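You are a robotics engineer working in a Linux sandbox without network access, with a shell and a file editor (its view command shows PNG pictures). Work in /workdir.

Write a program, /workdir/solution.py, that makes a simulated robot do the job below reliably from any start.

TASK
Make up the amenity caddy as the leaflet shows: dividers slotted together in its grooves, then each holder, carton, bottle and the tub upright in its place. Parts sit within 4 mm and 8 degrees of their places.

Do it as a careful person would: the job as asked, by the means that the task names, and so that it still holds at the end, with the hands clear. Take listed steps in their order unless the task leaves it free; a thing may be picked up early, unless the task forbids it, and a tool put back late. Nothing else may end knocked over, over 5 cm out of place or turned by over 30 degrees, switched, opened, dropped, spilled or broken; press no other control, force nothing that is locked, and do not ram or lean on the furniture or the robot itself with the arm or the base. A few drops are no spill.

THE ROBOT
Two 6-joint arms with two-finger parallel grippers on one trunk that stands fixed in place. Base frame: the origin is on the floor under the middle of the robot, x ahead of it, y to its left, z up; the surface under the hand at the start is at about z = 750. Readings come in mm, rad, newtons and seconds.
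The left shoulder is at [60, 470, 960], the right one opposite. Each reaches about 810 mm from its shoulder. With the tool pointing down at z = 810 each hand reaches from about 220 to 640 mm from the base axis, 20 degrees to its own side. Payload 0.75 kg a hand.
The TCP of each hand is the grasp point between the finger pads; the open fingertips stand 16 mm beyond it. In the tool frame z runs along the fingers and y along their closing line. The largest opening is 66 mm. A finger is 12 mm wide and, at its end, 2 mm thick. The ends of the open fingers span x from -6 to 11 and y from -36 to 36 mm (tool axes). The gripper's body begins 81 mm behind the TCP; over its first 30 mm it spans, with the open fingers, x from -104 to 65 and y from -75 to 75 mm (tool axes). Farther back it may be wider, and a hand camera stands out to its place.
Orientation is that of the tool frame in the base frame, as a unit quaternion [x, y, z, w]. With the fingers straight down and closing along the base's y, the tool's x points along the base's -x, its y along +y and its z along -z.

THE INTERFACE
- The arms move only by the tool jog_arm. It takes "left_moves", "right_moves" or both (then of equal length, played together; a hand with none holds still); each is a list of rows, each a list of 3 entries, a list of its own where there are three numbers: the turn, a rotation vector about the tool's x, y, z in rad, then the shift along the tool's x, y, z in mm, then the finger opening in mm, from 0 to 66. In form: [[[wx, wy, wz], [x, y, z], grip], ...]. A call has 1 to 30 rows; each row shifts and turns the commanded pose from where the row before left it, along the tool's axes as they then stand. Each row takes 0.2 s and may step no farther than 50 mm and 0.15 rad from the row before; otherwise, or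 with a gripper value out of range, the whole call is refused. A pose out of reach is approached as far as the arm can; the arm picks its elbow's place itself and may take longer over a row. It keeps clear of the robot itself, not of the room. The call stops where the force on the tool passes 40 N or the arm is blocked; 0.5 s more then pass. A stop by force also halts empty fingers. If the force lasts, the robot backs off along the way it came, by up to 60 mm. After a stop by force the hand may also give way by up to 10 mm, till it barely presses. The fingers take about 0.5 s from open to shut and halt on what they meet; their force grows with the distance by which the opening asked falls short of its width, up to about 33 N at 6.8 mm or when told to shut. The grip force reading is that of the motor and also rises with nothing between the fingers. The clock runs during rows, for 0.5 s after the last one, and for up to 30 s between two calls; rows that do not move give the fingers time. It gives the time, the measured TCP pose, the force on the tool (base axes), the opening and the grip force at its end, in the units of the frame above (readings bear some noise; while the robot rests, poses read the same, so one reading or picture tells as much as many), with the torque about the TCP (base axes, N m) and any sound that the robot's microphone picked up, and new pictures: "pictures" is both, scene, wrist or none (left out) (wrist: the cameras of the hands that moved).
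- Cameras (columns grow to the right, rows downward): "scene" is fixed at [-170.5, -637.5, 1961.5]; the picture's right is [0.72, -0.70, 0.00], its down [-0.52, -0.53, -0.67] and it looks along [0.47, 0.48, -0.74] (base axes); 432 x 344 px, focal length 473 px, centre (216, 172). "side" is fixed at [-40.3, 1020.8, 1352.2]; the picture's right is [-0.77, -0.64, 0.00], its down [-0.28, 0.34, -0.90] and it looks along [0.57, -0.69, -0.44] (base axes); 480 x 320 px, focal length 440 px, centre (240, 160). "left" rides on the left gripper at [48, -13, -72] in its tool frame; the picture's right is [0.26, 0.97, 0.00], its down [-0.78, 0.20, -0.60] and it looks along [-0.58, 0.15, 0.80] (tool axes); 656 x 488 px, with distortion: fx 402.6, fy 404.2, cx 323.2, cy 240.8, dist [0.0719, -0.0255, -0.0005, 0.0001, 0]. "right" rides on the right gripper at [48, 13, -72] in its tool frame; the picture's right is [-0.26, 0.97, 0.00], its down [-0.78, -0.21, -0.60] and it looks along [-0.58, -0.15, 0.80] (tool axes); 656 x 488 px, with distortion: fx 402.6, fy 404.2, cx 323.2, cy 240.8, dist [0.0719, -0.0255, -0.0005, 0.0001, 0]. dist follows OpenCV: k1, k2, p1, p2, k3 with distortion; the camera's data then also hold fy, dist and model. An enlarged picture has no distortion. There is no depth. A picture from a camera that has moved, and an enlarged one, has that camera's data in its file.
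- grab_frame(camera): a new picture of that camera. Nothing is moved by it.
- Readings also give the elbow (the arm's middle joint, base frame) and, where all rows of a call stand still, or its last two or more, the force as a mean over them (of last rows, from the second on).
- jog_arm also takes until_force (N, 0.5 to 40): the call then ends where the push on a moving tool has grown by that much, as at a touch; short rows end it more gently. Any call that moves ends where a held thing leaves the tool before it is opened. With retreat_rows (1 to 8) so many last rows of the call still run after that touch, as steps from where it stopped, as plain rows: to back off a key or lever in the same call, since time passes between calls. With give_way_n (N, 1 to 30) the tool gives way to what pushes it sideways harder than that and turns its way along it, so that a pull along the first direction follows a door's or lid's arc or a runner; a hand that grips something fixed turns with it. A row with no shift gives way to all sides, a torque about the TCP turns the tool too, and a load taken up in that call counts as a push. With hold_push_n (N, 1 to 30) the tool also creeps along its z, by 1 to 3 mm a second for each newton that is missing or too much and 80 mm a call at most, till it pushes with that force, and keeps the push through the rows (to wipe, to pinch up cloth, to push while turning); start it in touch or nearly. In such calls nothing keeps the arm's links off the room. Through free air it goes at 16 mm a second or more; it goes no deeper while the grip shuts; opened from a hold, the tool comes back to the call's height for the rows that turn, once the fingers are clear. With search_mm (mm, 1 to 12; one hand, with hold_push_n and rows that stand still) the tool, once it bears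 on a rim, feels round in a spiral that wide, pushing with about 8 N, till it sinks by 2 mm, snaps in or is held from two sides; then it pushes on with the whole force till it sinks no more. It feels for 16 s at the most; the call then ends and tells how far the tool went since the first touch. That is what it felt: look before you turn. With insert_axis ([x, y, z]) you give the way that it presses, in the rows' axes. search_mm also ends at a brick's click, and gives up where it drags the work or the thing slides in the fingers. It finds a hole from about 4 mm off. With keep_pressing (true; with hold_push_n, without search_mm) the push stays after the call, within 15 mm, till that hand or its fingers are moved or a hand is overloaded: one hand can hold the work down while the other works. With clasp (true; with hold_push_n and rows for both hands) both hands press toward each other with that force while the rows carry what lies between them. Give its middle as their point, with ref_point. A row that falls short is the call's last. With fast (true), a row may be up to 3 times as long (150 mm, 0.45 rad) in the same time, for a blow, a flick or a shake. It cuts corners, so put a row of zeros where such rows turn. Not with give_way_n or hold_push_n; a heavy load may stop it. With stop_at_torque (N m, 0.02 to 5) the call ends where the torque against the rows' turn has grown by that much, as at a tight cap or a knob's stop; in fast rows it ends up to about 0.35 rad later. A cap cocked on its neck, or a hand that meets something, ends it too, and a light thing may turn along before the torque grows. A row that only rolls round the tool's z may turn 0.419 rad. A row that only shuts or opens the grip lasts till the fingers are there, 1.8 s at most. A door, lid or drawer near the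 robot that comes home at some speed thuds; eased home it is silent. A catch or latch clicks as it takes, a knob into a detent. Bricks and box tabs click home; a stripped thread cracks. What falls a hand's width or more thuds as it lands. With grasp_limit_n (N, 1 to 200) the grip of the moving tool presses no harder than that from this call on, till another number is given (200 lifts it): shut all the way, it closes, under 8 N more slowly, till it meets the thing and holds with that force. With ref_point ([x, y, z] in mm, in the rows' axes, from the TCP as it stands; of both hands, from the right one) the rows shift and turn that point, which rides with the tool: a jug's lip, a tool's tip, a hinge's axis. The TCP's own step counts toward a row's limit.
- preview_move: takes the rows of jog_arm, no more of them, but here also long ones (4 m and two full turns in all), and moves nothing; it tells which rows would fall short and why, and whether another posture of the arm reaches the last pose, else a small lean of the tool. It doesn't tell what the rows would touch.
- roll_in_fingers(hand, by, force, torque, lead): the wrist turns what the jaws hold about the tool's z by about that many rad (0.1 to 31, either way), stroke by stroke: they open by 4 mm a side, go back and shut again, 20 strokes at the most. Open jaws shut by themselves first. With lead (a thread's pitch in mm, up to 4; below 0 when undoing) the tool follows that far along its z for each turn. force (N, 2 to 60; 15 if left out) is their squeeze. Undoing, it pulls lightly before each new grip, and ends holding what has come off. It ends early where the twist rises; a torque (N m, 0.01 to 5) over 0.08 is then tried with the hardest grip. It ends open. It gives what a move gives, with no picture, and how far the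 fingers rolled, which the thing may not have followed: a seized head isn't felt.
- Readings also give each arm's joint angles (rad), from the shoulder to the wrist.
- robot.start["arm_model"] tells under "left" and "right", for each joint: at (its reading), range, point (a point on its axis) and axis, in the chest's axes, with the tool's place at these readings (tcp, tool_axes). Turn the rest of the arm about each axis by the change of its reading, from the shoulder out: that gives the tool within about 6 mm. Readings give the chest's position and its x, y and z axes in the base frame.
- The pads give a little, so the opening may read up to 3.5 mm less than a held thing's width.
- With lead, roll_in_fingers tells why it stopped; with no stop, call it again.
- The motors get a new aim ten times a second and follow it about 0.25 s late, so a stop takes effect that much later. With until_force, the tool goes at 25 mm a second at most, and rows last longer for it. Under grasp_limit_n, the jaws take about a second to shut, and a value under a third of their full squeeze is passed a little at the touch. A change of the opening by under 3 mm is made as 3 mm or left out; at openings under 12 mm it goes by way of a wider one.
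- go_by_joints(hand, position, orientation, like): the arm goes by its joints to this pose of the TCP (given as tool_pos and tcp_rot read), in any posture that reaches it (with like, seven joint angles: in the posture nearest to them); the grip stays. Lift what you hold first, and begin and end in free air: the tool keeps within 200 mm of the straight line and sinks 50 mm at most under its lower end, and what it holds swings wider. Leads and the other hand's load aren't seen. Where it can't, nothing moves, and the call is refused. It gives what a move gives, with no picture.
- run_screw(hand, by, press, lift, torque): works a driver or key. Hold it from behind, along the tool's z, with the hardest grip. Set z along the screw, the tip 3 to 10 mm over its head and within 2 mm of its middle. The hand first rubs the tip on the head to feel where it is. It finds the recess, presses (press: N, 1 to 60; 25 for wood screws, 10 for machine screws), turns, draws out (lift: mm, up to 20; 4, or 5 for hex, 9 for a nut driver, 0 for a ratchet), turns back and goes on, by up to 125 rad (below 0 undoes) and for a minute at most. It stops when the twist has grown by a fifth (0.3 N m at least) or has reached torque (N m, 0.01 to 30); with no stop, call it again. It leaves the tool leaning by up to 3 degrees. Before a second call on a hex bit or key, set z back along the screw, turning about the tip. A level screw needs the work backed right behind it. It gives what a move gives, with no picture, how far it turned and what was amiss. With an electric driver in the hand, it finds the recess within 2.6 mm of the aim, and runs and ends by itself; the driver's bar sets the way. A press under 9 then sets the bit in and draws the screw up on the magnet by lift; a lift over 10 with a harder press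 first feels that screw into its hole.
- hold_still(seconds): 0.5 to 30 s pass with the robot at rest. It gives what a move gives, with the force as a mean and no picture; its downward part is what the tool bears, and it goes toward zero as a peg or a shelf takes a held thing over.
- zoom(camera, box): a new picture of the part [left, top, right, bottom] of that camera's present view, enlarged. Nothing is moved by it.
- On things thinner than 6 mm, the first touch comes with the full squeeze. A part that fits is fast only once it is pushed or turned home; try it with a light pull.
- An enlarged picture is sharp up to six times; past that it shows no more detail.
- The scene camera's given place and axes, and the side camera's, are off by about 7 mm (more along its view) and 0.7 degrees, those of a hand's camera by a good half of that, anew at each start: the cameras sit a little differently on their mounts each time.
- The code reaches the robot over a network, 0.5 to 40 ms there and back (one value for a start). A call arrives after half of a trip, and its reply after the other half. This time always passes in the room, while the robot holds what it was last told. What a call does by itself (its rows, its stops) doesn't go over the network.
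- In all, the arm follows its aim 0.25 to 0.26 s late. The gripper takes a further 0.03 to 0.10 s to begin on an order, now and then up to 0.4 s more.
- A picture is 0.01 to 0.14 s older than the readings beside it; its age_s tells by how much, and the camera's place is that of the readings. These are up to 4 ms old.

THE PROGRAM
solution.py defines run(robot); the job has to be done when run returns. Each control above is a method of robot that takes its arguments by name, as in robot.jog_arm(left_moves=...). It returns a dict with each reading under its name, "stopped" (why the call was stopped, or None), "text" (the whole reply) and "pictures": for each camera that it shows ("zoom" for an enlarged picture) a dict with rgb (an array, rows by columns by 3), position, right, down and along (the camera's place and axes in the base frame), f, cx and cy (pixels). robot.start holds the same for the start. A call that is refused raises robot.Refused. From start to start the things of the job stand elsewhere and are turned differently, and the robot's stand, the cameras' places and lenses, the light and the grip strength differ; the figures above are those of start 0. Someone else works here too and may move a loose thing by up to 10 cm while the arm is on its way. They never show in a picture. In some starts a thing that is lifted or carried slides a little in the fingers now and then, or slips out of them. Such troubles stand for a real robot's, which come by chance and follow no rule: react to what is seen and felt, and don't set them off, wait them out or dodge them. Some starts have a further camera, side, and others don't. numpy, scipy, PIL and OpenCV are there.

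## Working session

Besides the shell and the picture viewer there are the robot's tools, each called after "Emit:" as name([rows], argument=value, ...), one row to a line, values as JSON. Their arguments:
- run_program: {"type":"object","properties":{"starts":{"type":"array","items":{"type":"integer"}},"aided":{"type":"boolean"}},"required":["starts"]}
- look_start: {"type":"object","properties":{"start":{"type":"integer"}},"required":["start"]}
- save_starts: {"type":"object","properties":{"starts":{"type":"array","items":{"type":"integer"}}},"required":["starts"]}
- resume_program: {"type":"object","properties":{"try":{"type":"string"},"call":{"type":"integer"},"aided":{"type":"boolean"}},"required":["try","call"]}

Start 0 reads:
time_s: 0.0
left_tool_pos: [341.4, 93.7, 1026.1]
left_tcp_rot: [0.0, 1.0, 0.004, -0.004]
left_force: [-0.1, 0.0, 0.9]
left_torque: [0.02, 0.01, -0.01]
left_opening: 66.0
left_grasp_force: 0.1
left_joint angles: [0.929, 0.405, 0.0, 1.122, 0.002, 1.628, 0.927]
left_elbow: [164.3, 331.9, 1212.0]
right_tool_pos: [346.2, -234.1, 1000.1]
right_tcp_rot: [-0.001, 1.0, -0.003, -0.004]
right_force: [-0.4, -0.1, -0.2]
right_torque: [-0.03, -0.03, 0.03]
right_opening: 66.0
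right_grasp_force: 0.1
right_joint angles: [0.689, 0.063, 0.0, 1.696, 0.0, 1.395, 0.686]
right_elbow: [119.9, -420.0, 1255.9]
chest position: [-0.1, -0.2, 960.0]
chest axes: [[1.0, 0.0, 0.0], [0.0, 1.0, 0.0], [0.0, 0.0, 1.0]]
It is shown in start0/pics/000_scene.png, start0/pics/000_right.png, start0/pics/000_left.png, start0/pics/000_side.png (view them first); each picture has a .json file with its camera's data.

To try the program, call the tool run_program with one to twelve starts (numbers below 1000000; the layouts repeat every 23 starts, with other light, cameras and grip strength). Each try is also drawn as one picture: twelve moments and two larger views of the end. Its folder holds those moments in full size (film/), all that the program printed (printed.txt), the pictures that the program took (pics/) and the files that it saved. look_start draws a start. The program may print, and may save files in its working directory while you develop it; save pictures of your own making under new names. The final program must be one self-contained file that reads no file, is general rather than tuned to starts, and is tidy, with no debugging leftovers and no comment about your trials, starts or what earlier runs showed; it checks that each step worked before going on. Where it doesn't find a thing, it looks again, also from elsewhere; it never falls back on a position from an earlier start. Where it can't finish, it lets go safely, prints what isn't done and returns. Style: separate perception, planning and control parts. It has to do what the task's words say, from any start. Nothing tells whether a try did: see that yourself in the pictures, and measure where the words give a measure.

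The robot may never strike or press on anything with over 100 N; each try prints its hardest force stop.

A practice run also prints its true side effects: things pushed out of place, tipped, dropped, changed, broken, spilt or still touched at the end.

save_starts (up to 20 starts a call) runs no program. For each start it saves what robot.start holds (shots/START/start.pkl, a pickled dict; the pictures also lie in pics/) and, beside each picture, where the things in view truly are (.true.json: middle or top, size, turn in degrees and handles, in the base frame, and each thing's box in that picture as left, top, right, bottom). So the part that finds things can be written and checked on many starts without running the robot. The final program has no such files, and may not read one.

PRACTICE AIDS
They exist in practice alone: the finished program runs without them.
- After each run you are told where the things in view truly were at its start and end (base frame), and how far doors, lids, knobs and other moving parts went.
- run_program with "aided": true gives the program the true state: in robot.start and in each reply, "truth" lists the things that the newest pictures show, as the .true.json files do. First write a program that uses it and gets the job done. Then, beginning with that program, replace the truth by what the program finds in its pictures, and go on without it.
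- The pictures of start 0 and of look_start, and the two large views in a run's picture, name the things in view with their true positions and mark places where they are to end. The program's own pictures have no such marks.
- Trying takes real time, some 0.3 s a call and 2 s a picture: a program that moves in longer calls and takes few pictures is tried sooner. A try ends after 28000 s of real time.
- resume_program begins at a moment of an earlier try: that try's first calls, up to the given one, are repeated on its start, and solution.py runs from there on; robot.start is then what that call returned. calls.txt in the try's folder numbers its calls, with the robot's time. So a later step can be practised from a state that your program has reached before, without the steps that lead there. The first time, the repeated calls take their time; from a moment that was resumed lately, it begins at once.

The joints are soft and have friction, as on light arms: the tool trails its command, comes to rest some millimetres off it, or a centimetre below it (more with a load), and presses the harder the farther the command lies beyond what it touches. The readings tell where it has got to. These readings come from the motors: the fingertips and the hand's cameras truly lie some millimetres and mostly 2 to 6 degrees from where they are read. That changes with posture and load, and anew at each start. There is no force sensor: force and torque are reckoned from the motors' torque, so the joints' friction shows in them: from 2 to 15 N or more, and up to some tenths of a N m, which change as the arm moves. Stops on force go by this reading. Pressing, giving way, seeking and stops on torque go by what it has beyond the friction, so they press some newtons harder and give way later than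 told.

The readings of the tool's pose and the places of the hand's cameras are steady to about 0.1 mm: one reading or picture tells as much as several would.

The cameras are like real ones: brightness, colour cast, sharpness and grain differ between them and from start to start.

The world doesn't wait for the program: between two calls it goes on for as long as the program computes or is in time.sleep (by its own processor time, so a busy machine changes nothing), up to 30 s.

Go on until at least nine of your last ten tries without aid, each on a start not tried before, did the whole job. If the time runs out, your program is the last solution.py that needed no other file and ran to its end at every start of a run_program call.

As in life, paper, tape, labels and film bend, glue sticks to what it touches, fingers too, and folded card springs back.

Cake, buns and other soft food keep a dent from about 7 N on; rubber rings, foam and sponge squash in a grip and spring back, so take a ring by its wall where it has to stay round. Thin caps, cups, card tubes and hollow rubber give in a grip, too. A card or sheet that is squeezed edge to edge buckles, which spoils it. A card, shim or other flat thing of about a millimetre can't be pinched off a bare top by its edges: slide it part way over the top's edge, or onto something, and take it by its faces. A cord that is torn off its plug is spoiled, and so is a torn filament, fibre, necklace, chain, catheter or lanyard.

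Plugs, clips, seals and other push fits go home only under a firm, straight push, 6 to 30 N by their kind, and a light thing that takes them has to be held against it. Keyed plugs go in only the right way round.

```bash
cd /workdir; ls -laR . | head -50; nproc; free -g; python3 -c "import cv2, numpy, scipy; print(cv2.__version__, numpy.__version__, scipy.__version__)"; for f in start0/pics/*.json; do echo $f; cat $f; echo; done
```

```text
.:
total 16
drwxr-xr-x  4 agent agent 4096 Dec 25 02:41 .
drwxr-xr-x 22 root  root  4096 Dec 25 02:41 ..
drwxr-xr-x  2 agent agent 4096 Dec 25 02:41 pics
drwxr-xr-x  3 agent agent 4096 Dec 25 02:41 start0

./pics:
total 8
drwxr-xr-x 2 agent agent 4096 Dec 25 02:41 .
drwxr-xr-x 4 agent agent 4096 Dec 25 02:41 ..

./start0:
total 12
drwxr-xr-x 3 agent agent 4096 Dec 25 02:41 .
drwxr-xr-x 4 agent agent 4096 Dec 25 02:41 ..
drwxr-xr-x 2 agent agent 4096 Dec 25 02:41 pics

./start0/pics:
total 1340
drwxr-xr-x 2 agent agent   4096 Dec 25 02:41 .
drwxr-xr-x 3 agent agent   4096 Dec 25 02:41 ..
-rw-r--r-- 1 agent agent    274 Jan  1  1970 000_left.json
-rw-r--r-- 1 agent agent 461712 Jan  1  1970 000_left.png
-rw-r--r-- 1 agent agent    278 Jan  1  1970 000_right.json
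-rw-r--r-- 1 agent agent 360215 Jan  1  1970 000_right.png
-rw-r--r-- 1 agent agent    198 Jan  1  1970 000_scene.json
-rw-r--r-- 1 agent agent 273620 Jan  1  1970 000_scene.png
-rw-r--r-- 1 agent agent    198 Jan  1  1970 000_side.json
-rw-r--r-- 1 agent agent 247799 Jan  1  1970 000_side.png
2
               total        used        free      shared  buff/cache   available
Mem:               3           0           3           0           0           3
Swap:              0           0           0
4.12.0 2.3.5 1.16.1
start0/pics/000_left.json
{"position": [294.4, 80.8, 1099.3], "right": [-0.2552, 0.9669, 0.0121], "down": [0.7815, 0.1989, 0.5914], "along": [0.5693, 0.1603, -0.8064], "f": 402.6, "cx": 323.2, "cy": 240.8, "fy": 404.2, "dist": [0.0719, -0.0255, -0.0005, 0.0001, 0], "model": "radial", "age_s": 0.118}
start0/pics/000_right.json
{"position": [298.6, -219.9, 1073.4], "right": [0.2539, 0.9672, -0.0071], "down": [0.7808, -0.2006, 0.5917], "along": [0.5708, -0.1558, -0.8062], "f": 402.6, "cx": 323.2, "cy": 240.8, "fy": 404.2, "dist": [0.0719, -0.0255, -0.0005, 0.0001, 0], "model": "radial", "age_s": 0.101}
start0/pics/000_scene.json
{"position": [-170.5, -637.5, 1961.5], "right": [0.7162, -0.6979, 0.0], "down": [-0.5194, -0.5331, -0.6679], "along": [0.4661, 0.4783, -0.7443], "f": 472.6, "cx": 216.0, "cy": 172.0, "age_s": 0.101}
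start0/pics/000_side.json
{"position": [-40.3, 1020.8, 1352.2], "right": [-0.7721, -0.6354, 0.0], "down": [-0.2779, 0.3376, -0.8993], "along": [0.5715, -0.6944, -0.4373], "f": 439.6, "cx": 240.0, "cy": 160.0, "age_s": 0.111}
```

View /workdir/start0/pics/000_scene.png

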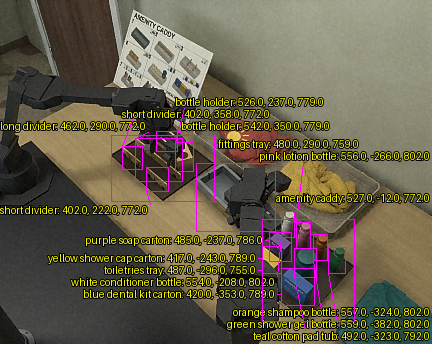

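View /workdir/start0/pics/000_right.png

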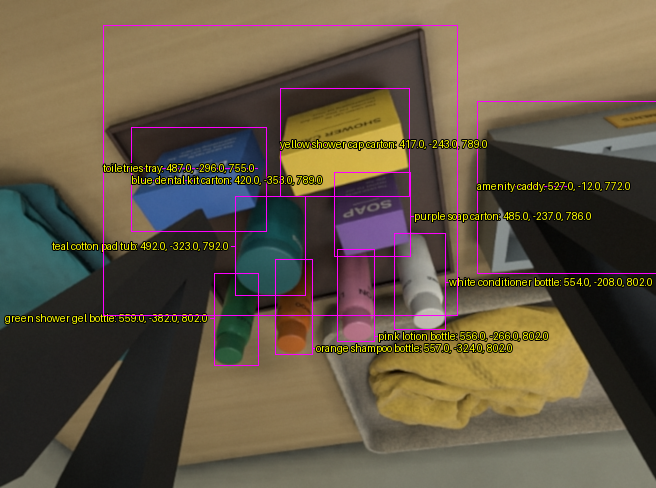

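View /workdir/start0/pics/000_left.png

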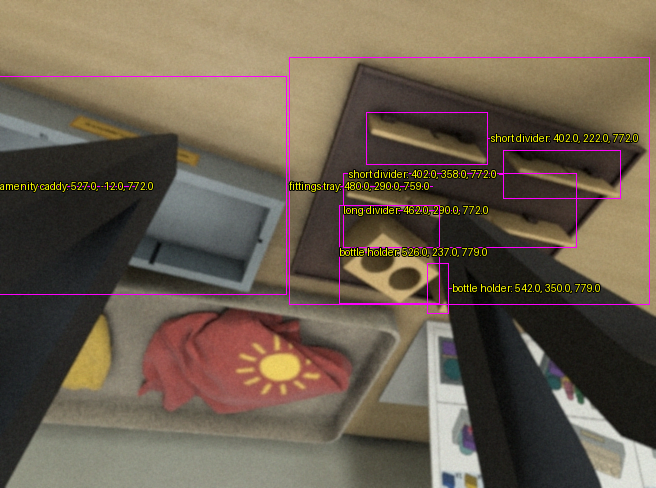

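View /workdir/start0/pics/000_side.png

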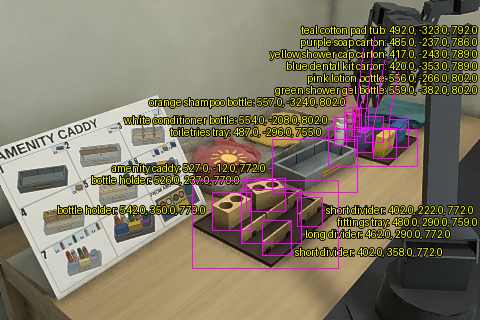

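Emit:
save_starts(starts=[0,1,2,3,4,5,6,7,8,9,10,11,12,13,14,15,16,17,18,19])

```text
shots/0: start.pkl, pics/000_scene.true.json, pics/000_right.true.json, pics/000_left.true.json, pics/000_side.true.json
shots/1: start.pkl, pics/000_scene.true.json, pics/000_right.true.json, pics/000_left.true.json, pics/000_side.true.json
shots/2: start.pkl, pics/000_scene.true.json, pics/000_right.true.json, pics/000_left.true.json, pics/000_side.true.json
shots/3: start.pkl, pics/000_scene.true.json, pics/000_right.true.json, pics/000_left.true.json, pics/000_side.true.json
shots/4: start.pkl, pics/000_scene.true.json, pics/000_right.true.json, pics/000_left.true.json, pics/000_side.true.json
shots/5: start.pkl, pics/000_scene.true.json, pics/000_right.true.json, pics/000_left.true.json, pics/000_side.true.json
shots/6: start.pkl, pics/000_scene.true.json, pics/000_right.true.json, pics/000_left.true.json, pics/000_side.true.json
shots/7: start.pkl, pics/000_scene.true.json, pics/000_right.true.json, pics/000_left.true.json, pics/000_side.true.json
shots/8: start.pkl, pics/000_scene.true.json, pics/000_right.true.json, pics/000_left.true.json, pics/000_side.true.json
shots/9: start.pkl, pics/000_scene.true.json, pics/000_right.true.json, pics/000_left.true.json, pics/000_side.true.json
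shots/10: start.pkl, pics/000_scene.true.json, pics/000_right.true.json, pics/000_left.true.json, pics/000_side.true.json
shots/11: start.pkl, pics/000_scene.true.json, pics/000_right.true.json, pics/000_left.true.json, pics/000_side.true.json
shots/12: start.pkl, pics/000_scene.true.json, pics/000_right.true.json, pics/000_left.true.json, pics/000_side.true.json
shots/13: start.pkl, pics/000_scene.true.json, pics/000_right.true.json, pics/000_left.true.json, pics/000_side.true.json
shots/14: start.pkl, pics/000_scene.true.json, pics/000_right.true.json, pics/000_left.true.json, pics/000_side.true.json
shots/15: start.pkl, pics/000_scene.true.json, pics/000_right.true.json, pics/000_left.true.json, pics/000_side.true.json
shots/16: start.pkl, pics/000_scene.true.json, pics/000_right.true.json, pics/000_left.true.json, pics/000_side.true.json
shots/17: start.pkl, pics/000_scene.true.json, pics/000_right.true.json, pics/000_left.true.json, pics/000_side.true.json
shots/18: start.pkl, pics/000_scene.true.json, pics/000_right.true.json, pics/000_left.true.json, pics/000_side.true.json
shots/19: start.pkl, pics/000_scene.true.json, pics/000_right.true.json, pics/000_left.true.json, pics/000_side.true.json
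```

```bash
cd /workdir; ls -R shots | head -40; cat shots/0/pics/*scene.true.json; python3 -c "
import pickle
d=pickle.load(open('shots/0/start.pkl','rb'))
for k,v in d.items():
    if k!='pictures': print(k,':',v)
print({k:list(v.keys()) for k,v in d['pictures'].items()})
"; pip list 2>/dev/null; which gcc g++ cc
```

```text
shots:
0
1
10
11
12
13
14
15
16
17
18
19
2
3
4
5
6
7
8
9

shots/0:
pics
start.pkl

shots/0/pics:
000_left.json
000_left.png
000_left.true.json
000_right.json
000_right.png
000_right.true.json
000_scene.json
000_scene.png
000_scene.true.json
000_side.json
000_side.png
000_side.true.json

{"time_s": 0.0, "things": [{"name": "amenity caddy", "centre": [527.0, -12.0, 772.0], "size": [252.0, 116.0, 44.0], "yaw": -96.0, "tilt": 0, "foot_top_z": [750.0, 794.0], "box": [196, 163, 275, 231]}, {"name": "long divider", "centre": [462.0, 290.0, 772.0], "size": [239.0, 4.0, 34.0], "yaw": -90.0, "tilt": 0, "foot_top_z": [755.0, 789.0], "box": [135, 138, 182, 181]}, {"name": "short divider", "centre": [402.0, 358.0, 772.0], "size": [103.0, 4.0, 34.0], "yaw": -90.0, "tilt": 0, "foot_top_z": [755.0, 789.0], "box": [122, 146, 142, 169]}, {"name": "short divider", "centre": [402.0, 222.0, 772.0], "size": [103.0, 4.0, 34.0], "yaw": -90.0, "tilt": 0, "foot_top_z": [755.0, 789.0], "box": [146, 167, 168, 191]}, {"name": "bottle holder", "centre": [542.0, 350.0, 779.0], "size": [81.0, 53.0, 48.0], "yaw": -90.0, "tilt": 0, "foot_top_z": [755.0, 803.0], "box": [156, 131, 177, 151]}, {"name": "bottle holder", "centre": [526.0, 237.0, 779.0], "size": [81.0, 53.0, 48.0], "yaw": 66.0, "tilt": 0, "foot_top_z": [755.0, 803.0], "box": [175, 142, 193, 171]}, {"name": "orange shampoo bottle", "centre": [557.0, -324.0, 802.0], "size": [31.0, 31.0, 95.0], "yaw": -89.0, "tilt": 0, "foot_top_z":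 [755.0, 850.0], "box": [313, 234, 327, 260]}, {"name": "white conditioner bottle", "centre": [554.0, -208.0, 802.0], "size": [31.0, 31.0, 95.0], "yaw": -89.0, "tilt": 0, "foot_top_z": [755.0, 850.0], "box": [281, 211, 294, 237]}, {"name": "green shower gel bottle", "centre": [559.0, -382.0, 802.0], "size": [31.0, 31.0, 95.0], "yaw": -89.0, "tilt": 0, "foot_top_z": [755.0, 850.0], "box": [328, 247, 345, 273]}, {"name": "pink lotion bottle", "centre": [556.0, -266.0, 802.0], "size": [31.0, 31.0, 95.0], "yaw": -89.0, "tilt": 0, "foot_top_z": [755.0, 850.0], "box": [296, 222, 310, 248]}, {"name": "blue dental kit carton", "centre": [420.0, -353.0, 789.0], "size": [80.0, 32.0, 68.0], "yaw": -89.0, "tilt": 0, "foot_top_z": [755.0, 823.0], "box": [281, 268, 314, 305]}, {"name": "yellow shower cap carton", "centre": [417.0, -243.0, 789.0], "size": [80.0, 32.0, 68.0], "yaw": -89.0, "tilt": 0, "foot_top_z": [755.0, 823.0], "box": [262, 246, 281, 273]}, {"name": "purple soap carton", "centre": [485.0, -237.0, 786.0], "size": [52.0, 32.0, 62.0], "yaw": -89.0, "tilt": 0, "foot_top_z": [755.0, 817.0], "box": [269, 232, 291, 261]}, {"name": "teal cotton pad tub", "centre": [492.0, -323.0, 792.0], "size": [52.0, 52.0, 74.0], "yaw": 68.0, "tilt": 0, "foot_top_z": [755.0, 829.0], "box": [294, 248, 316, 277]}, {"name": "toiletries tray", "centre": [487.0, -296.0, 755.0], "size": [250.0, 230.0, 11.0], "yaw": -89.0, "tilt": 0, "foot_top_z": [750.0, 761.0], "box": [262, 219, 354, 321]}, {"name": "fittings tray", "centre": [480.0, 290.0, 759.0], "size": [280.0, 230.0, 18.0], "yaw": -90.0, "tilt": 0, "foot_top_z": [750.0, 768.0], "box": [111, 135, 214, 201]}]}stopped : None
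text : time_s: 0.0
left_tool_pos: [341.4, 93.7, 1026.1]
left_tcp_rot: [0.0, 1.0, 0.004, -0.004]
left_force: [-0.1, 0.0, 0.9]
left_torque: [0.02, 0.01, -0.01]
left_opening: 66.0
left_grasp_force: 0.1
left_joint angles: [0.929, 0.405, 0.0, 1.122, 0.002, 1.628, 0.927]
left_elbow: [164.3, 331.9, 1212.0]
right_tool_pos: [346.2, -234.1, 1000.1]
right_tcp_rot: [-0.001, 1.0, -0.003, -0.004]
right_force: [-0.4, -0.1, -0.2]
right_torque: [-0.03, -0.03, 0.03]
right_opening: 66.0
right_grasp_force: 0.1
right_joint angles: [0.689, 0.063, 0.0, 1.696, 0.0, 1.395, 0.686]
right_elbow: [119.9, -420.0, 1255.9]
chest position: [-0.1, -0.2, 960.0]
chest axes: [[1.0, 0.0, 0.0], [0.0, 1.0, 0.0], [0.0, 0.0, 1.0]]
time_s : 0.0
left_tool_pos : [341.4, 93.7, 1026.1]
left_tcp_rot : [0.0, 1.0, 0.004, -0.004]
left_force : [-0.1, 0.0, 0.9]
left_torque : [0.02, 0.01, -0.01]
left_opening : 66.0
left_grasp_force : 0.1
left_joint angles : [0.929, 0.405, 0.0, 1.122, 0.002, 1.628, 0.927]
left_elbow : [164.3, 331.9, 1212.0]
right_tool_pos : [346.2, -234.1, 1000.1]
right_tcp_rot : [-0.001, 1.0, -0.003, -0.004]
right_force : [-0.4, -0.1, -0.2]
right_torque : [-0.03, -0.03, 0.03]
right_opening : 66.0
right_grasp_force : 0.1
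right_joint angles : [0.689, 0.063, 0.0, 1.696, 0.0, 1.395, 0.686]
right_elbow : [119.9, -420.0, 1255.9]
chest position : [-0.1, -0.2, 960.0]
chest axes : [[1.0, 0.0, 0.0], [0.0, 1.0, 0.0], [0.0, 0.0, 1.0]]
arm_model : {'left': {'at': [0.92764, 0.40439, 0.0, 1.12225, 0.00227, 1.62804, 0.92625], 'range': [[-3.05433, 3.05433], [-1.81514, 1.22173], [0.0, 0.0], [0.03491, 3.10669], [-3.05433, 3.05433], [-1.8326, 2.19911], [-3.05433, 3.05433]], 'point': [[60.0, 470.0, -48.0], [60.0, 470.0, 0.0], [60.0, 470.0, 0.0], [163.6, 331.7, 252.4], [283.4, 171.8, 261.2], [343.3, 91.9, 265.6], [342.3, 92.8, 160.8]], 'axis': [[0.0, 0.0, -1.0], [0.8003, 0.5997, 0.0], [0.0, 0.0, 0.0], [0.8003, 0.5997, 0.0], [-0.5991, 0.7995, -0.0441], [0.8003, 0.5996, -0.0023], [0.0098, -0.0092, 0.9999]], 'slides': [False, False, False, False, False, False, False], 'tcp': [341.5, 93.7, 65.9], 'tool_axes': [[-1.0, 0.0008, 0.009], [0.0009, 1.0, 0.0092], [-0.009, 0.0092, -0.9999]]}, 'right': {'at': [0.68888, 0.06231, 0.0, 1.69576, 0.00035, 1.39382, 0.68574], 'range': [[-3.05433, 3.05433], [-1.81514, 1.22173], [0.0, 0.0], [0.03491, 3.10669], [-3.05433, 3.05433], [-1.8326, 2.19911], [-3.05433, 3.05433]], 'point': [[60.0, -470.0, -48.1], [60.0, -470.0, 0.0], [60.0, -470.0, 0.0], [120.3, -420.3, 295.7], [272.0, -295.4, 258.5], [347.9, -233.0, 239.8], [347.0, -233.7, 135.1]], 'axis': [[0.0, 0.0, 1.0], [-0.6356, 0.772, 0.0], [0.0, 0.0, 0.0], [-0.6356, 0.772, 0.0], [0.7585, 0.6245, -0.1862], [-0.6356, 0.772, 0.0004], [-0.0083, -0.0063, -0.9999]], 'slides': [False, False, False, False, False, False, False], 'tcp': [346.3, -234.3, 40.1], 'tool_axes': [[-1.0, -0.0021, 0.0075], [-0.0022, 1.0, -0.0063], [-0.0075, -0.0063, -1.0]]}}
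{'scene': ['position', 'right', 'down', 'along', 'f', 'cx', 'cy', 'age_s', 'rgb'], 'right': ['position', 'right', 'down', 'along', 'f', 'cx', 'cy', 'fy', 'dist', 'model', 'age_s', 'rgb'], 'left': ['position', 'right', 'down', 'along', 'f', 'cx', 'cy', 'fy', 'dist', 'model', 'age_s', 'rgb'], 'side': ['position', 'right', 'down', 'along', 'f', 'cx', 'cy', 'age_s', 'rgb']}which: no gcc in (/usr/local/sbin:/usr/local/bin:/usr/sbin:/usr/bin:/sbin:/bin)
which: no g++ in (/usr/local/sbin:/usr/local/bin:/usr/sbin:/usr/bin:/sbin:/bin)
which: no cc in (/usr/local/sbin:/usr/local/bin:/usr/sbin:/usr/bin:/sbin:/bin)
```

Emit:
save_starts(starts=[20,21,22,23,24,25,26,27,28,29,30,31,32,33,34,35,36,37,38,39])

```text
shots/20: start.pkl, pics/000_scene.true.json, pics/000_right.true.json, pics/000_left.true.json, pics/000_side.true.json
shots/21: start.pkl, pics/000_scene.true.json, pics/000_right.true.json, pics/000_left.true.json, pics/000_side.true.json
shots/22: start.pkl, pics/000_scene.true.json, pics/000_right.true.json, pics/000_left.true.json, pics/000_side.true.json
shots/23: start.pkl, pics/000_scene.true.json, pics/000_right.true.json, pics/000_left.true.json, pics/000_side.true.json
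shots/24: start.pkl, pics/000_scene.true.json, pics/000_right.true.json, pics/000_left.true.json, pics/000_side.true.json
shots/25: start.pkl, pics/000_scene.true.json, pics/000_right.true.json, pics/000_left.true.json, pics/000_side.true.json
shots/26: start.pkl, pics/000_scene.true.json, pics/000_right.true.json, pics/000_left.true.json, pics/000_side.true.json
shots/27: start.pkl, pics/000_scene.true.json, pics/000_right.true.json, pics/000_left.true.json, pics/000_side.true.json
shots/28: start.pkl, pics/000_scene.true.json, pics/000_right.true.json, pics/000_left.true.json, pics/000_side.true.json
shots/29: start.pkl, pics/000_scene.true.json, pics/000_right.true.json, pics/000_left.true.json, pics/000_side.true.json
shots/30: start.pkl, pics/000_scene.true.json, pics/000_right.true.json, pics/000_left.true.json, pics/000_side.true.json
shots/31: start.pkl, pics/000_scene.true.json, pics/000_right.true.json, pics/000_left.true.json, pics/000_side.true.json
shots/32: start.pkl, pics/000_scene.true.json, pics/000_right.true.json, pics/000_left.true.json, pics/000_side.true.json
shots/33: start.pkl, pics/000_scene.true.json, pics/000_right.true.json, pics/000_left.true.json, pics/000_side.true.json
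shots/34: start.pkl, pics/000_scene.true.json, pics/000_right.true.json, pics/000_left.true.json, pics/000_side.true.json
shots/35: start.pkl, pics/000_scene.true.json, pics/000_right.true.json, pics/000_left.true.json, pics/000_side.true.json
shots/36: start.pkl, pics/000_scene.true.json, pics/000_right.true.json, pics/000_left.true.json, pics/000_side.true.json
shots/37: start.pkl, pics/000_scene.true.json, pics/000_right.true.json, pics/000_left.true.json, pics/000_side.true.json
shots/38: start.pkl, pics/000_scene.true.json, pics/000_right.true.json, pics/000_left.true.json, pics/000_side.true.json
shots/39: start.pkl, pics/000_scene.true.json, pics/000_right.true.json, pics/000_left.true.json, pics/000_side.true.json
```

```bash
cd /workdir; mkdir -p tmp; cat > tmp/ov.py <<'E'
import pickle, json, numpy as np, cv2, glob
for s in range(40):
    d=pickle.load(open(f'shots/{s}/start.pkl','rb'))
    T={}
    th=[]
    for f in glob.glob(f'shots/{s}/pics/*.true.json'):
        for t in json.load(open(f))['things']:
            k=(t['name'],tuple(t['centre']))
            T[k]=t
    print(s, list(d['pictures']), d['left_tool_pos'], d['right_tool_pos'], d['chest position'], {k:(v['rgb'].shape[:2], v['f']) for k,v in d['pictures'].items()})
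    if s<6 or s==23:
      for k in sorted(T):
        t=T[k]; print('    ',t['name'],t['centre'],t['size'],t['yaw'],t['foot_top_z'])
E
python3 tmp/ov.py
```

```text
0 ['scene', 'right', 'left', 'side'] [341.4, 93.7, 1026.1] [346.2, -234.1, 1000.1] [-0.1, -0.2, 960.0] {'scene': ((344, 432), 472.6), 'right': ((488, 656), 402.6), 'left': ((488, 656), 402.6), 'side': ((320, 480), 439.6)}
     amenity caddy [527.0, -12.0, 772.0] [252.0, 116.0, 44.0] -96.0 [750.0, 794.0]
     blue dental kit carton [420.0, -353.0, 789.0] [80.0, 32.0, 68.0] -89.0 [755.0, 823.0]
     bottle holder [526.0, 237.0, 779.0] [81.0, 53.0, 48.0] 66.0 [755.0, 803.0]
     bottle holder [542.0, 350.0, 779.0] [81.0, 53.0, 48.0] -90.0 [755.0, 803.0]
     fittings tray [480.0, 290.0, 759.0] [280.0, 230.0, 18.0] -90.0 [750.0, 768.0]
     green shower gel bottle [559.0, -382.0, 802.0] [31.0, 31.0, 95.0] -89.0 [755.0, 850.0]
     long divider [462.0, 290.0, 772.0] [239.0, 4.0, 34.0] -90.0 [755.0, 789.0]
     orange shampoo bottle [557.0, -324.0, 802.0] [31.0, 31.0, 95.0] -89.0 [755.0, 850.0]
     pink lotion bottle [556.0, -266.0, 802.0] [31.0, 31.0, 95.0] -89.0 [755.0, 850.0]
     purple soap carton [485.0, -237.0, 786.0] [52.0, 32.0, 62.0] -89.0 [755.0, 817.0]
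     short divider [402.0, 222.0, 772.0] [103.0, 4.0, 34.0] -90.0 [755.0, 789.0]
     short divider [402.0, 358.0, 772.0] [103.0, 4.0, 34.0] -90.0 [755.0, 789.0]
     teal cotton pad tub [492.0, -323.0, 792.0] [52.0, 52.0, 74.0] 68.0 [755.0, 829.0]
     toiletries tray [487.0, -296.0, 755.0] [250.0, 230.0, 11.0] -89.0 [750.0, 761.0]
     white conditioner bottle [554.0, -208.0, 802.0] [31.0, 31.0, 95.0] -89.0 [755.0, 850.0]
     yellow shower cap carton [417.0, -243.0, 789.0] [80.0, 32.0, 68.0] -89.0 [755.0, 823.0]
1 ['scene', 'right', 'left', 'side'] [271.8, 101.3, 1077.9] [454.4, -280.6, 995.9] [-0.0, -0.1, 960.0] {'scene': ((344, 432), 367.3), 'right': ((488, 656), 402.6), 'left': ((488, 656), 402.6), 'side': ((320, 480), 439.6)}
     amenity caddy [524.0, 47.0, 772.0] [252.0, 116.0, 44.0] -98.0 [750.0, 794.0]
     blue dental kit carton [412.0, -300.0, 789.0] [80.0, 32.0, 68.0] -90.0 [755.0, 823.0]
     bottle holder [542.0, 400.0, 779.0] [81.0, 53.0, 48.0] -90.0 [755.0, 803.0]
     bottle holder [563.0, 256.0, 779.0] [81.0, 53.0, 48.0] -87.0 [755.0, 803.0]
     folded teal t-shirt [505.0, -548.0, 781.0] [215.0, 244.0, 21.0] -89.0 [771.0, 791.0]
     green shower gel bottle [547.0, -302.0, 802.0] [31.0, 31.0, 95.0] -66.0 [755.0, 850.0]
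     long divider [462.0, 340.0, 772.0] [239.0, 4.0, 34.0] -90.0 [755.0, 789.0]
     orange shampoo bottle [487.0, -240.0, 802.0] [31.0, 31.0, 95.0] -53.0 [755.0, 850.0]
     pink lotion bottle [550.0, -216.0, 802.0] [31.0, 31.0, 95.0] -90.0 [755.0, 850.0]
     purple soap carton [472.0, -167.0, 786.0] [52.0, 32.0, 62.0] -66.0 [755.0, 817.0]
     short divider [402.0, 272.0, 772.0] [103.0, 4.0, 34.0] -90.0 [755.0, 789.0]
     short divider [402.0, 408.0, 772.0] [103.0, 4.0, 34.0] -90.0 [755.0, 789.0]
     teal cotton pad tub [480.0, -300.0, 792.0] [52.0, 52.0, 74.0] -90.0 [755.0, 829.0]
     toiletries tray [480.0, -245.0, 755.0] [250.0, 230.0, 11.0] -90.0 [750.0, 761.0]
     white conditioner bottle [550.0, -158.0, 802.0] [31.0, 31.0, 95.0] -90.0 [755.0, 850.0]
     yellow shower cap carton [412.0, -190.0, 789.0] [80.0, 32.0, 68.0] -90.0 [755.0, 823.0]
2 ['scene', 'right', 'left', 'side'] [284.5, 55.9, 1053.9] [359.5, -213.3, 1040.8] [-0.0, -0.1, 959.9] {'scene': ((344, 432), 380.8), 'right': ((488, 656), 402.6), 'left': ((488, 656), 402.6), 'side': ((320, 480), 439.6)}
     amenity caddy [522.0, 30.0, 772.0] [252.0, 116.0, 44.0] -87.0 [750.0, 794.0]
     blue dental kit carton [417.0, -316.0, 789.0] [80.0, 32.0, 68.0] -91.0 [755.0, 823.0]
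     bottle holder [528.0, 428.0, 779.0] [81.0, 53.0, 48.0] -118.0 [755.0, 803.0]
     bottle holder [545.0, 282.0, 779.0] [81.0, 53.0, 48.0] -92.0 [755.0, 803.0]
     folded teal t-shirt [505.0, -548.0, 781.0] [215.0, 244.0, 21.0] -89.0 [771.0, 791.0]
     green shower gel bottle [554.0, -351.0, 802.0] [31.0, 31.0, 95.0] -91.0 [755.0, 850.0]
     long divider [467.0, 344.0, 772.0] [239.0, 4.0, 34.0] -92.0 [755.0, 789.0]
     orange shampoo bottle [557.0, -273.0, 802.0] [31.0, 31.0, 95.0] -1.0 [755.0, 850.0]
     pink lotion bottle [498.0, -176.0, 802.0] [31.0, 31.0, 95.0] -117.0 [755.0, 850.0]
     purple soap carton [497.0, -247.0, 786.0] [52.0, 32.0, 62.0] 72.0 [755.0, 817.0]
     short divider [405.0, 278.0, 772.0] [103.0, 4.0, 34.0] -92.0 [755.0, 789.0]
     short divider [408.0, 414.0, 772.0] [103.0, 4.0, 34.0] -92.0 [755.0, 789.0]
     teal cotton pad tub [484.0, -318.0, 792.0] [52.0, 52.0, 74.0] -91.0 [755.0, 829.0]
     toiletries tray [486.0, -263.0, 755.0] [250.0, 230.0, 11.0] -91.0 [750.0, 761.0]
     white conditioner bottle [558.0, -177.0, 802.0] [31.0, 31.0, 95.0] -91.0 [755.0, 850.0]
     yellow shower cap carton [419.0, -206.0, 789.0] [80.0, 32.0, 68.0] -91.0 [755.0, 823.0]
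3 ['scene', 'right', 'left', 'side'] [348.2, 62.8, 995.7] [344.1, -237.1, 1059.5] [0.1, 0.0, 960.0] {'scene': ((344, 432), 294.7), 'right': ((488, 656), 402.6), 'left': ((488, 656), 402.6), 'side': ((320, 480), 439.6)}
     amenity caddy [526.0, -13.0, 772.0] [252.0, 116.0, 44.0] 90.0 [750.0, 794.0]
     blue dental kit carton [412.0, -350.0, 789.0] [80.0, 32.0, 68.0] -90.0 [755.0, 823.0]
     bottle holder [531.0, 350.0, 779.0] [81.0, 53.0, 48.0] -98.0 [755.0, 803.0]
     bottle holder [547.0, 232.0, 779.0] [81.0, 53.0, 48.0] -89.0 [755.0, 803.0]
     fittings tray [484.0, 291.0, 759.0] [280.0, 230.0, 18.0] -89.0 [750.0, 768.0]
     green shower gel bottle [550.0, -382.0, 802.0] [31.0, 31.0, 95.0] -90.0 [755.0, 850.0]
     long divider [467.0, 291.0, 772.0] [239.0, 4.0, 34.0] -89.0 [755.0, 789.0]
     orange shampoo bottle [550.0, -324.0, 802.0] [31.0, 31.0, 95.0] -90.0 [755.0, 850.0]
     pink lotion bottle [550.0, -266.0, 802.0] [31.0, 31.0, 95.0] -90.0 [755.0, 850.0]
     purple soap carton [472.0, -227.0, 786.0] [52.0, 32.0, 62.0] -138.0 [755.0, 817.0]
     short divider [405.0, 358.0, 772.0] [103.0, 4.0, 34.0] -89.0 [755.0, 789.0]
     short divider [408.0, 222.0, 772.0] [103.0, 4.0, 34.0] -89.0 [755.0, 789.0]
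     teal cotton pad tub [480.0, -350.0, 792.0] [52.0, 52.0, 74.0] -90.0 [755.0, 829.0]
     toiletries tray [480.0, -295.0, 755.0] [250.0, 230.0, 11.0] -90.0 [750.0, 761.0]
     white conditioner bottle [550.0, -208.0, 802.0] [31.0, 31.0, 95.0] -90.0 [755.0, 850.0]
     yellow shower cap carton [412.0, -240.0, 789.0] [80.0, 32.0, 68.0] -90.0 [755.0, 823.0]
4 ['scene', 'right', 'left', 'side'] [357.0, 217.9, 1048.8] [393.2, -141.5, 970.3] [0.1, 0.1, 960.1] {'scene': ((344, 432), 403.2), 'right': ((488, 656), 402.6), 'left': ((488, 656), 402.6), 'side': ((320, 480), 439.6)}
     amenity caddy [533.0, 143.0, 772.0] [252.0, 116.0, 44.0] -93.0 [750.0, 794.0]
     blue dental kit carton [412.0, -200.0, 789.0] [80.0, 32.0, 68.0] -90.0 [755.0, 823.0]
     bottle holder [525.0, 395.0, 779.0] [81.0, 53.0, 48.0] -100.0 [755.0, 803.0]
     bottle holder [545.0, 511.0, 779.0] [81.0, 53.0, 48.0] -18.0 [755.0, 803.0]
     folded teal t-shirt [505.0, -448.0, 781.0] [215.0, 244.0, 21.0] -89.0 [771.0, 791.0]
     green shower gel bottle [550.0, -232.0, 802.0] [31.0, 31.0, 95.0] -90.0 [755.0, 850.0]
     long divider [463.0, 435.0, 772.0] [239.0, 4.0, 34.0] -90.0 [755.0, 789.0]
     orange shampoo bottle [550.0, -174.0, 802.0] [31.0, 31.0, 95.0] -90.0 [755.0, 850.0]
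     pink lotion bottle [550.0, -116.0, 802.0] [31.0, 31.0, 95.0] -90.0 [755.0, 850.0]
     purple soap carton [487.0, -65.0, 786.0] [52.0, 32.0, 62.0] -139.0 [755.0, 817.0]
     short divider [403.0, 368.0, 772.0] [103.0, 4.0, 34.0] -90.0 [755.0, 789.0]
     short divider [404.0, 504.0, 772.0] [103.0, 4.0, 34.0] -90.0 [755.0, 789.0]
     teal cotton pad tub [472.0, -151.0, 792.0] [52.0, 52.0, 74.0] -11.0 [755.0, 829.0]
     toiletries tray [480.0, -145.0, 755.0] [250.0, 230.0, 11.0] -90.0 [750.0, 761.0]
     white conditioner bottle [550.0, -58.0, 802.0] [31.0, 31.0, 95.0] -90.0 [755.0, 850.0]
     yellow shower cap carton [412.0, -90.0, 789.0] [80.0, 32.0, 68.0] -90.0 [755.0, 823.0]
5 ['scene', 'right', 'left', 'side'] [353.8, 10.8, 968.1] [345.1, -286.5, 1054.6] [0.0, -0.0, 960.0] {'scene': ((344, 432), 417.7), 'right': ((488, 656), 402.6), 'left': ((488, 656), 402.6), 'side': ((320, 480), 439.6)}
     amenity caddy [514.0, -58.0, 772.0] [252.0, 116.0, 44.0] -89.0 [750.0, 794.0]
     blue dental kit carton [412.0, -401.0, 789.0] [80.0, 32.0, 68.0] -90.0 [755.0, 823.0]
     bottle holder [546.0, 179.0, 779.0] [81.0, 53.0, 48.0] -90.0 [755.0, 803.0]
     bottle holder [546.0, 299.0, 779.0] [81.0, 53.0, 48.0] -90.0 [755.0, 803.0]
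     fittings tray [484.0, 239.0, 759.0] [280.0, 230.0, 18.0] -90.0 [750.0, 768.0]
     green shower gel bottle [550.0, -435.0, 802.0] [31.0, 31.0, 95.0] -90.0 [755.0, 850.0]
     long divider [466.0, 239.0, 772.0] [239.0, 4.0, 34.0] -90.0 [755.0, 789.0]
     orange shampoo bottle [550.0, -377.0, 802.0] [31.0, 31.0, 95.0] -90.0 [755.0, 850.0]
     pink lotion bottle [551.0, -319.0, 802.0] [31.0, 31.0, 95.0] -90.0 [755.0, 850.0]
     purple soap carton [494.0, -318.0, 786.0] [52.0, 32.0, 62.0] -6.0 [755.0, 817.0]
     short divider [405.0, 171.0, 772.0] [103.0, 4.0, 34.0] -90.0 [755.0, 789.0]
     short divider [406.0, 307.0, 772.0] [103.0, 4.0, 34.0] -90.0 [755.0, 789.0]
     teal cotton pad tub [480.0, -402.0, 792.0] [52.0, 52.0, 74.0] -90.0 [755.0, 829.0]
     toiletries tray [481.0, -347.0, 755.0] [250.0, 230.0, 11.0] -90.0 [750.0, 761.0]
     white conditioner bottle [511.0, -257.0, 802.0] [31.0, 31.0, 95.0] -123.0 [755.0, 850.0]
     yellow shower cap carton [413.0, -291.0, 789.0] [80.0, 32.0, 68.0] -90.0 [755.0, 823.0]
6 ['scene', 'right', 'left', 'side'] [276.7, 87.2, 1079.1] [233.9, -670.7, 1015.3] [-0.0, 0.1, 960.2] {'scene': ((344, 432), 295.0), 'right': ((488, 656), 402.6), 'left': ((488, 656), 402.6), 'side': ((320, 480), 423.5)}
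7 ['scene', 'right', 'left', 'side'] [333.5, 120.2, 1048.7] [368.0, -198.7, 1035.2] [0.2, -0.0, 959.8] {'scene': ((344, 432), 404.1), 'right': ((488, 656), 402.6), 'left': ((488, 656), 402.6), 'side': ((320, 480), 439.6)}
8 ['scene', 'right', 'left', 'side'] [325.1, 139.9, 1002.7] [328.6, -132.0, 1059.5] [0.1, -0.1, 959.9] {'scene': ((344, 432), 331.4), 'right': ((488, 656), 402.6), 'left': ((488, 656), 402.6), 'side': ((320, 480), 439.6)}
9 ['scene', 'right', 'left', 'side'] [286.2, 49.3, 1050.2] [403.9, -331.1, 1015.6] [0.1, 0.1, 960.0] {'scene': ((344, 432), 359.9), 'right': ((488, 656), 402.6), 'left': ((488, 656), 402.6), 'side': ((320, 480), 439.6)}
10 ['scene', 'right', 'left', 'side'] [328.2, 133.4, 1018.1] [355.1, -221.8, 1037.3] [-0.1, -0.0, 959.8] {'scene': ((344, 432), 422.0), 'right': ((488, 656), 402.6), 'left': ((488, 656), 402.6), 'side': ((320, 480), 439.6)}
11 ['scene', 'right', 'left', 'side'] [327.9, 134.1, 1002.1] [385.7, -238.8, 996.7] [-0.0, -0.0, 960.1] {'scene': ((344, 432), 380.8), 'right': ((488, 656), 402.6), 'left': ((488, 656), 402.6), 'side': ((320, 480), 439.6)}
12 ['scene', 'right', 'left', 'side'] [261.4, 124.6, 1086.4] [260.8, -127.9, 1077.5] [0.1, 0.0, 959.8] {'scene': ((344, 432), 415.1), 'right': ((488, 656), 402.6), 'left': ((488, 656), 402.6), 'side': ((320, 480), 439.6)}
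13 ['scene', 'right', 'left', 'side'] [351.4, 44.0, 1011.9] [409.6, -350.5, 1023.7] [0.2, -0.1, 960.0] {'scene': ((344, 432), 465.5), 'right': ((488, 656), 402.6), 'left': ((488, 656), 402.6), 'side': ((320, 480), 429.7)}
14 ['scene', 'right', 'left', 'side'] [335.1, 114.1, 1010.7] [324.0, -143.0, 1007.0] [-0.1, -0.1, 960.0] {'scene': ((344, 432), 362.2), 'right': ((488, 656), 402.6), 'left': ((488, 656), 402.6), 'side': ((320, 480), 439.6)}
15 ['scene', 'right', 'left', 'side'] [272.6, 99.0, 1062.0] [389.4, -152.0, 969.6] [-0.0, -0.0, 960.0] {'scene': ((344, 432), 389.4), 'right': ((488, 656), 402.6), 'left': ((488, 656), 402.6), 'side': ((320, 480), 439.6)}
16 ['scene', 'right', 'left', 'side'] [348.2, 64.4, 969.4] [305.7, -178.8, 1099.2] [-0.0, -0.0, 960.0] {'scene': ((344, 432), 355.8), 'right': ((488, 656), 402.6), 'left': ((488, 656), 402.6), 'side': ((320, 480), 439.6)}
17 ['scene', 'right', 'left', 'side'] [274.9, 92.1, 1057.7] [334.4, -116.1, 994.5] [-0.1, -0.0, 959.9] {'scene': ((344, 432), 404.5), 'right': ((488, 656), 402.6), 'left': ((488, 656), 402.6), 'side': ((320, 480), 439.6)}
18 ['scene', 'right', 'left', 'side'] [285.3, 53.3, 1058.1] [413.4, -413.7, 1050.9] [-0.1, 0.0, 960.0] {'scene': ((344, 432), 380.1), 'right': ((488, 656), 402.6), 'left': ((488, 656), 402.6), 'side': ((320, 480), 439.6)}
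19 ['scene', 'right', 'left', 'side'] [361.9, 209.1, 1003.2] [342.3, -90.5, 1004.5] [-0.1, 0.0, 960.0] {'scene': ((344, 432), 472.6), 'right': ((488, 656), 402.6), 'left': ((488, 656), 402.6), 'side': ((320, 480), 439.6)}
20 ['scene', 'right', 'left', 'side'] [274.3, 95.5, 1073.5] [324.3, -142.0, 1012.2] [0.2, 0.2, 960.0] {'scene': ((344, 432), 408.5), 'right': ((488, 656), 402.6), 'left': ((488, 656), 402.6), 'side': ((320, 480), 439.6)}
21 ['scene', 'right', 'left', 'side'] [331.9, 123.1, 1021.6] [234.6, -670.9, 1038.0] [0.1, 0.1, 959.8] {'scene': ((344, 432), 359.1), 'right': ((488, 656), 402.6), 'left': ((488, 656), 402.6), 'side': ((320, 480), 439.6)}
22 ['scene', 'right', 'left', 'side'] [272.1, 100.9, 1059.2] [344.9, -235.8, 1060.7] [0.1, 0.1, 960.0] {'scene': ((344, 432), 472.6), 'right': ((488, 656), 402.6), 'left': ((488, 656), 402.6), 'side': ((320, 480), 439.6)}
23 ['scene', 'right', 'left', 'side'] [351.1, 46.4, 1009.5] [319.8, -269.6, 1070.7] [0.0, -0.0, 960.1] {'scene': ((344, 432), 302.6), 'right': ((488, 656), 402.6), 'left': ((488, 656), 402.6), 'side': ((320, 480), 439.6)}
     amenity caddy [527.0, -12.0, 772.0] [252.0, 116.0, 44.0] -96.0 [750.0, 794.0]
     blue dental kit carton [420.0, -353.0, 789.0] [80.0, 32.0, 68.0] -89.0 [755.0, 823.0]
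     bottle holder [526.0, 237.0, 779.0] [81.0, 53.0, 48.0] 66.0 [755.0, 803.0]
     bottle holder [542.0, 350.0, 779.0] [81.0, 53.0, 48.0] -90.0 [755.0, 803.0]
     fittings tray [480.0, 290.0, 759.0] [280.0, 230.0, 18.0] -90.0 [750.0, 768.0]
     green shower gel bottle [559.0, -382.0, 802.0] [31.0, 31.0, 95.0] -89.0 [755.0, 850.0]
     long divider [462.0, 290.0, 772.0] [239.0, 4.0, 34.0] -90.0 [755.0, 789.0]
     orange shampoo bottle [557.0, -324.0, 802.0] [31.0, 31.0, 95.0] -89.0 [755.0, 850.0]
     pink lotion bottle [556.0, -266.0, 802.0] [31.0, 31.0, 95.0] -89.0 [755.0, 850.0]
     purple soap carton [485.0, -237.0, 786.0] [52.0, 32.0, 62.0] -89.0 [755.0, 817.0]
     short divider [402.0, 222.0, 772.0] [103.0, 4.0, 34.0] -90.0 [755.0, 789.0]
     short divider [402.0, 358.0, 772.0] [103.0, 4.0, 34.0] -90.0 [755.0, 789.0]
     teal cotton pad tub [492.0, -323.0, 792.0] [52.0, 52.0, 74.0] 68.0 [755.0, 829.0]
     toiletries tray [487.0, -296.0, 755.0] [250.0, 230.0, 11.0] -89.0 [750.0, 761.0]
     white conditioner bottle [554.0, -208.0, 802.0] [31.0, 31.0, 95.0] -89.0 [755.0, 850.0]
     yellow shower cap carton [417.0, -243.0, 789.0] [80.0, 32.0, 68.0] -89.0 [755.0, 823.0]
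24 ['scene', 'right', 'left', 'side'] [328.4, 132.7, 1042.1] [303.9, -182.3, 1100.6] [-0.0, 0.0, 960.1] {'scene': ((344, 432), 349.1), 'right': ((488, 656), 402.6), 'left': ((488, 656), 402.6), 'side': ((320, 480), 394.1)}
25 ['scene', 'right', 'left', 'side'] [328.5, 132.5, 1055.0] [413.3, -236.0, 1011.7] [0.1, -0.1, 959.9] {'scene': ((344, 432), 340.2), 'right': ((488, 656), 402.6), 'left': ((488, 656), 402.6), 'side': ((320, 480), 370.9)}
26 ['scene', 'right', 'left', 'side'] [338.6, 104.0, 995.8] [323.8, -264.2, 1094.2] [0.1, -0.0, 959.9] {'scene': ((344, 432), 470.3), 'right': ((488, 656), 402.6), 'left': ((488, 656), 402.6), 'side': ((320, 480), 439.6)}
27 ['scene', 'right', 'left', 'side'] [259.7, 129.0, 1086.7] [344.9, -80.2, 1032.9] [-0.0, -0.1, 959.8] {'scene': ((344, 432), 412.2), 'right': ((488, 656), 402.6), 'left': ((488, 656), 402.6), 'side': ((320, 480), 439.6)}
28 ['scene', 'right', 'left', 'side'] [353.3, 22.3, 968.3] [369.6, -334.0, 1026.1] [0.1, 0.0, 960.1] {'scene': ((344, 432), 319.1), 'right': ((488, 656), 402.6), 'left': ((488, 656), 402.6), 'side': ((320, 480), 436.2)}
29 ['scene', 'right', 'left', 'side'] [335.3, 114.5, 1028.2] [353.3, -223.9, 1065.8] [0.1, 0.2, 960.0] {'scene': ((344, 432), 306.7), 'right': ((488, 656), 402.6), 'left': ((488, 656), 402.6), 'side': ((320, 480), 439.6)}
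30 ['scene', 'right', 'left', 'side'] [344.0, 84.8, 1015.5] [308.9, -173.3, 1099.5] [0.1, -0.0, 960.1] {'scene': ((344, 432), 472.6), 'right': ((488, 656), 402.6), 'left': ((488, 656), 402.6), 'side': ((320, 480), 439.6)}
31 ['scene', 'right', 'left', 'side'] [321.8, 147.6, 1048.5] [327.4, -135.0, 1032.8] [-0.0, 0.2, 960.0] {'scene': ((344, 432), 420.7), 'right': ((488, 656), 402.6), 'left': ((488, 656), 402.6), 'side': ((320, 480), 439.6)}
32 ['scene', 'right', 'left', 'side'] [349.3, 54.1, 969.1] [421.8, -327.3, 1048.8] [0.0, 0.1, 959.8] {'scene': ((344, 432), 369.9), 'right': ((488, 656), 402.6), 'left': ((488, 656), 402.6), 'side': ((320, 480), 439.6)}
33 ['scene', 'right', 'left', 'side'] [341.9, 93.2, 991.7] [359.4, -214.3, 1035.7] [-0.2, -0.0, 959.9] {'scene': ((344, 432), 382.9), 'right': ((488, 656), 402.6), 'left': ((488, 656), 402.6), 'side': ((320, 480), 439.6)}
34 ['scene', 'right', 'left', 'side'] [278.4, 82.4, 1059.0] [305.0, -180.3, 1082.1] [-0.1, 0.1, 960.0] {'scene': ((344, 432), 429.5), 'right': ((488, 656), 402.6), 'left': ((488, 656), 402.6), 'side': ((320, 480), 439.6)}
35 ['scene', 'right', 'left', 'side'] [393.3, 139.4, 970.6] [380.2, -174.4, 971.2] [-0.1, 0.0, 960.0] {'scene': ((344, 432), 472.6), 'right': ((488, 656), 402.6), 'left': ((488, 656), 402.6), 'side': ((320, 480), 439.6)}
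36 ['scene', 'right', 'left', 'side'] [353.7, 2.9, 967.3] [430.1, -376.5, 1017.8] [-0.1, -0.1, 960.1] {'scene': ((344, 432), 472.6), 'right': ((488, 656), 402.6), 'left': ((488, 656), 402.6), 'side': ((320, 480), 439.6)}
37 ['scene', 'right', 'left', 'side'] [274.6, 92.4, 1079.7] [412.3, -215.5, 999.8] [0.0, 0.0, 960.0] {'scene': ((344, 432), 358.2), 'right': ((488, 656), 402.6), 'left': ((488, 656), 402.6), 'side': ((320, 480), 439.6)}
38 ['scene', 'right', 'left', 'side'] [331.6, 125.0, 994.8] [333.1, -120.1, 1029.3] [-0.1, -0.1, 959.9] {'scene': ((344, 432), 472.6), 'right': ((488, 656), 402.6), 'left': ((488, 656), 402.6), 'side': ((320, 480), 439.6)}
39 ['scene', 'right', 'left', 'side'] [341.9, 92.5, 996.1] [361.5, -317.7, 1007.3] [-0.2, 0.1, 960.0] {'scene': ((344, 432), 472.6), 'right': ((488, 656), 402.6), 'left': ((488, 656), 402.6), 'side': ((320, 480), 439.6)}
```

```bash
cd /workdir; cat > tmp/mont.py <<'E'
import pickle, numpy as np, cv2, sys
def mont(ims, cols, w=None):
    h=max(i.shape[0] for i in ims); w=max(i.shape[1] for i in ims)
    rows=(len(ims)+cols-1)//cols
    M=np.zeros((rows*h,cols*w,3),np.uint8)
    for k,i in enumerate(ims):
        M[k//cols*h:k//cols*h+i.shape[0],k%cols*w:k%cols*w+i.shape[1]]=i
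    return M
if __name__=='__main__':
  for cam in ['scene','side']:
    for a in (0,12):
      ims=[]
      for s in range(a,a+12):
        d=pickle.load(open(f'shots/{s}/start.pkl','rb'))
        im=d['pictures'][cam]['rgb'][...,::-1].copy()
        cv2.putText(im,str(s),(5,20),0,0.7,(0,255,255),2)
        ims.append(im)
      cv2.imwrite(f'tmp/m_{cam}_{a}.jpg',mont(ims,4),[1,92])
E
python3 tmp/mont.py
```

```text
(no output)
```

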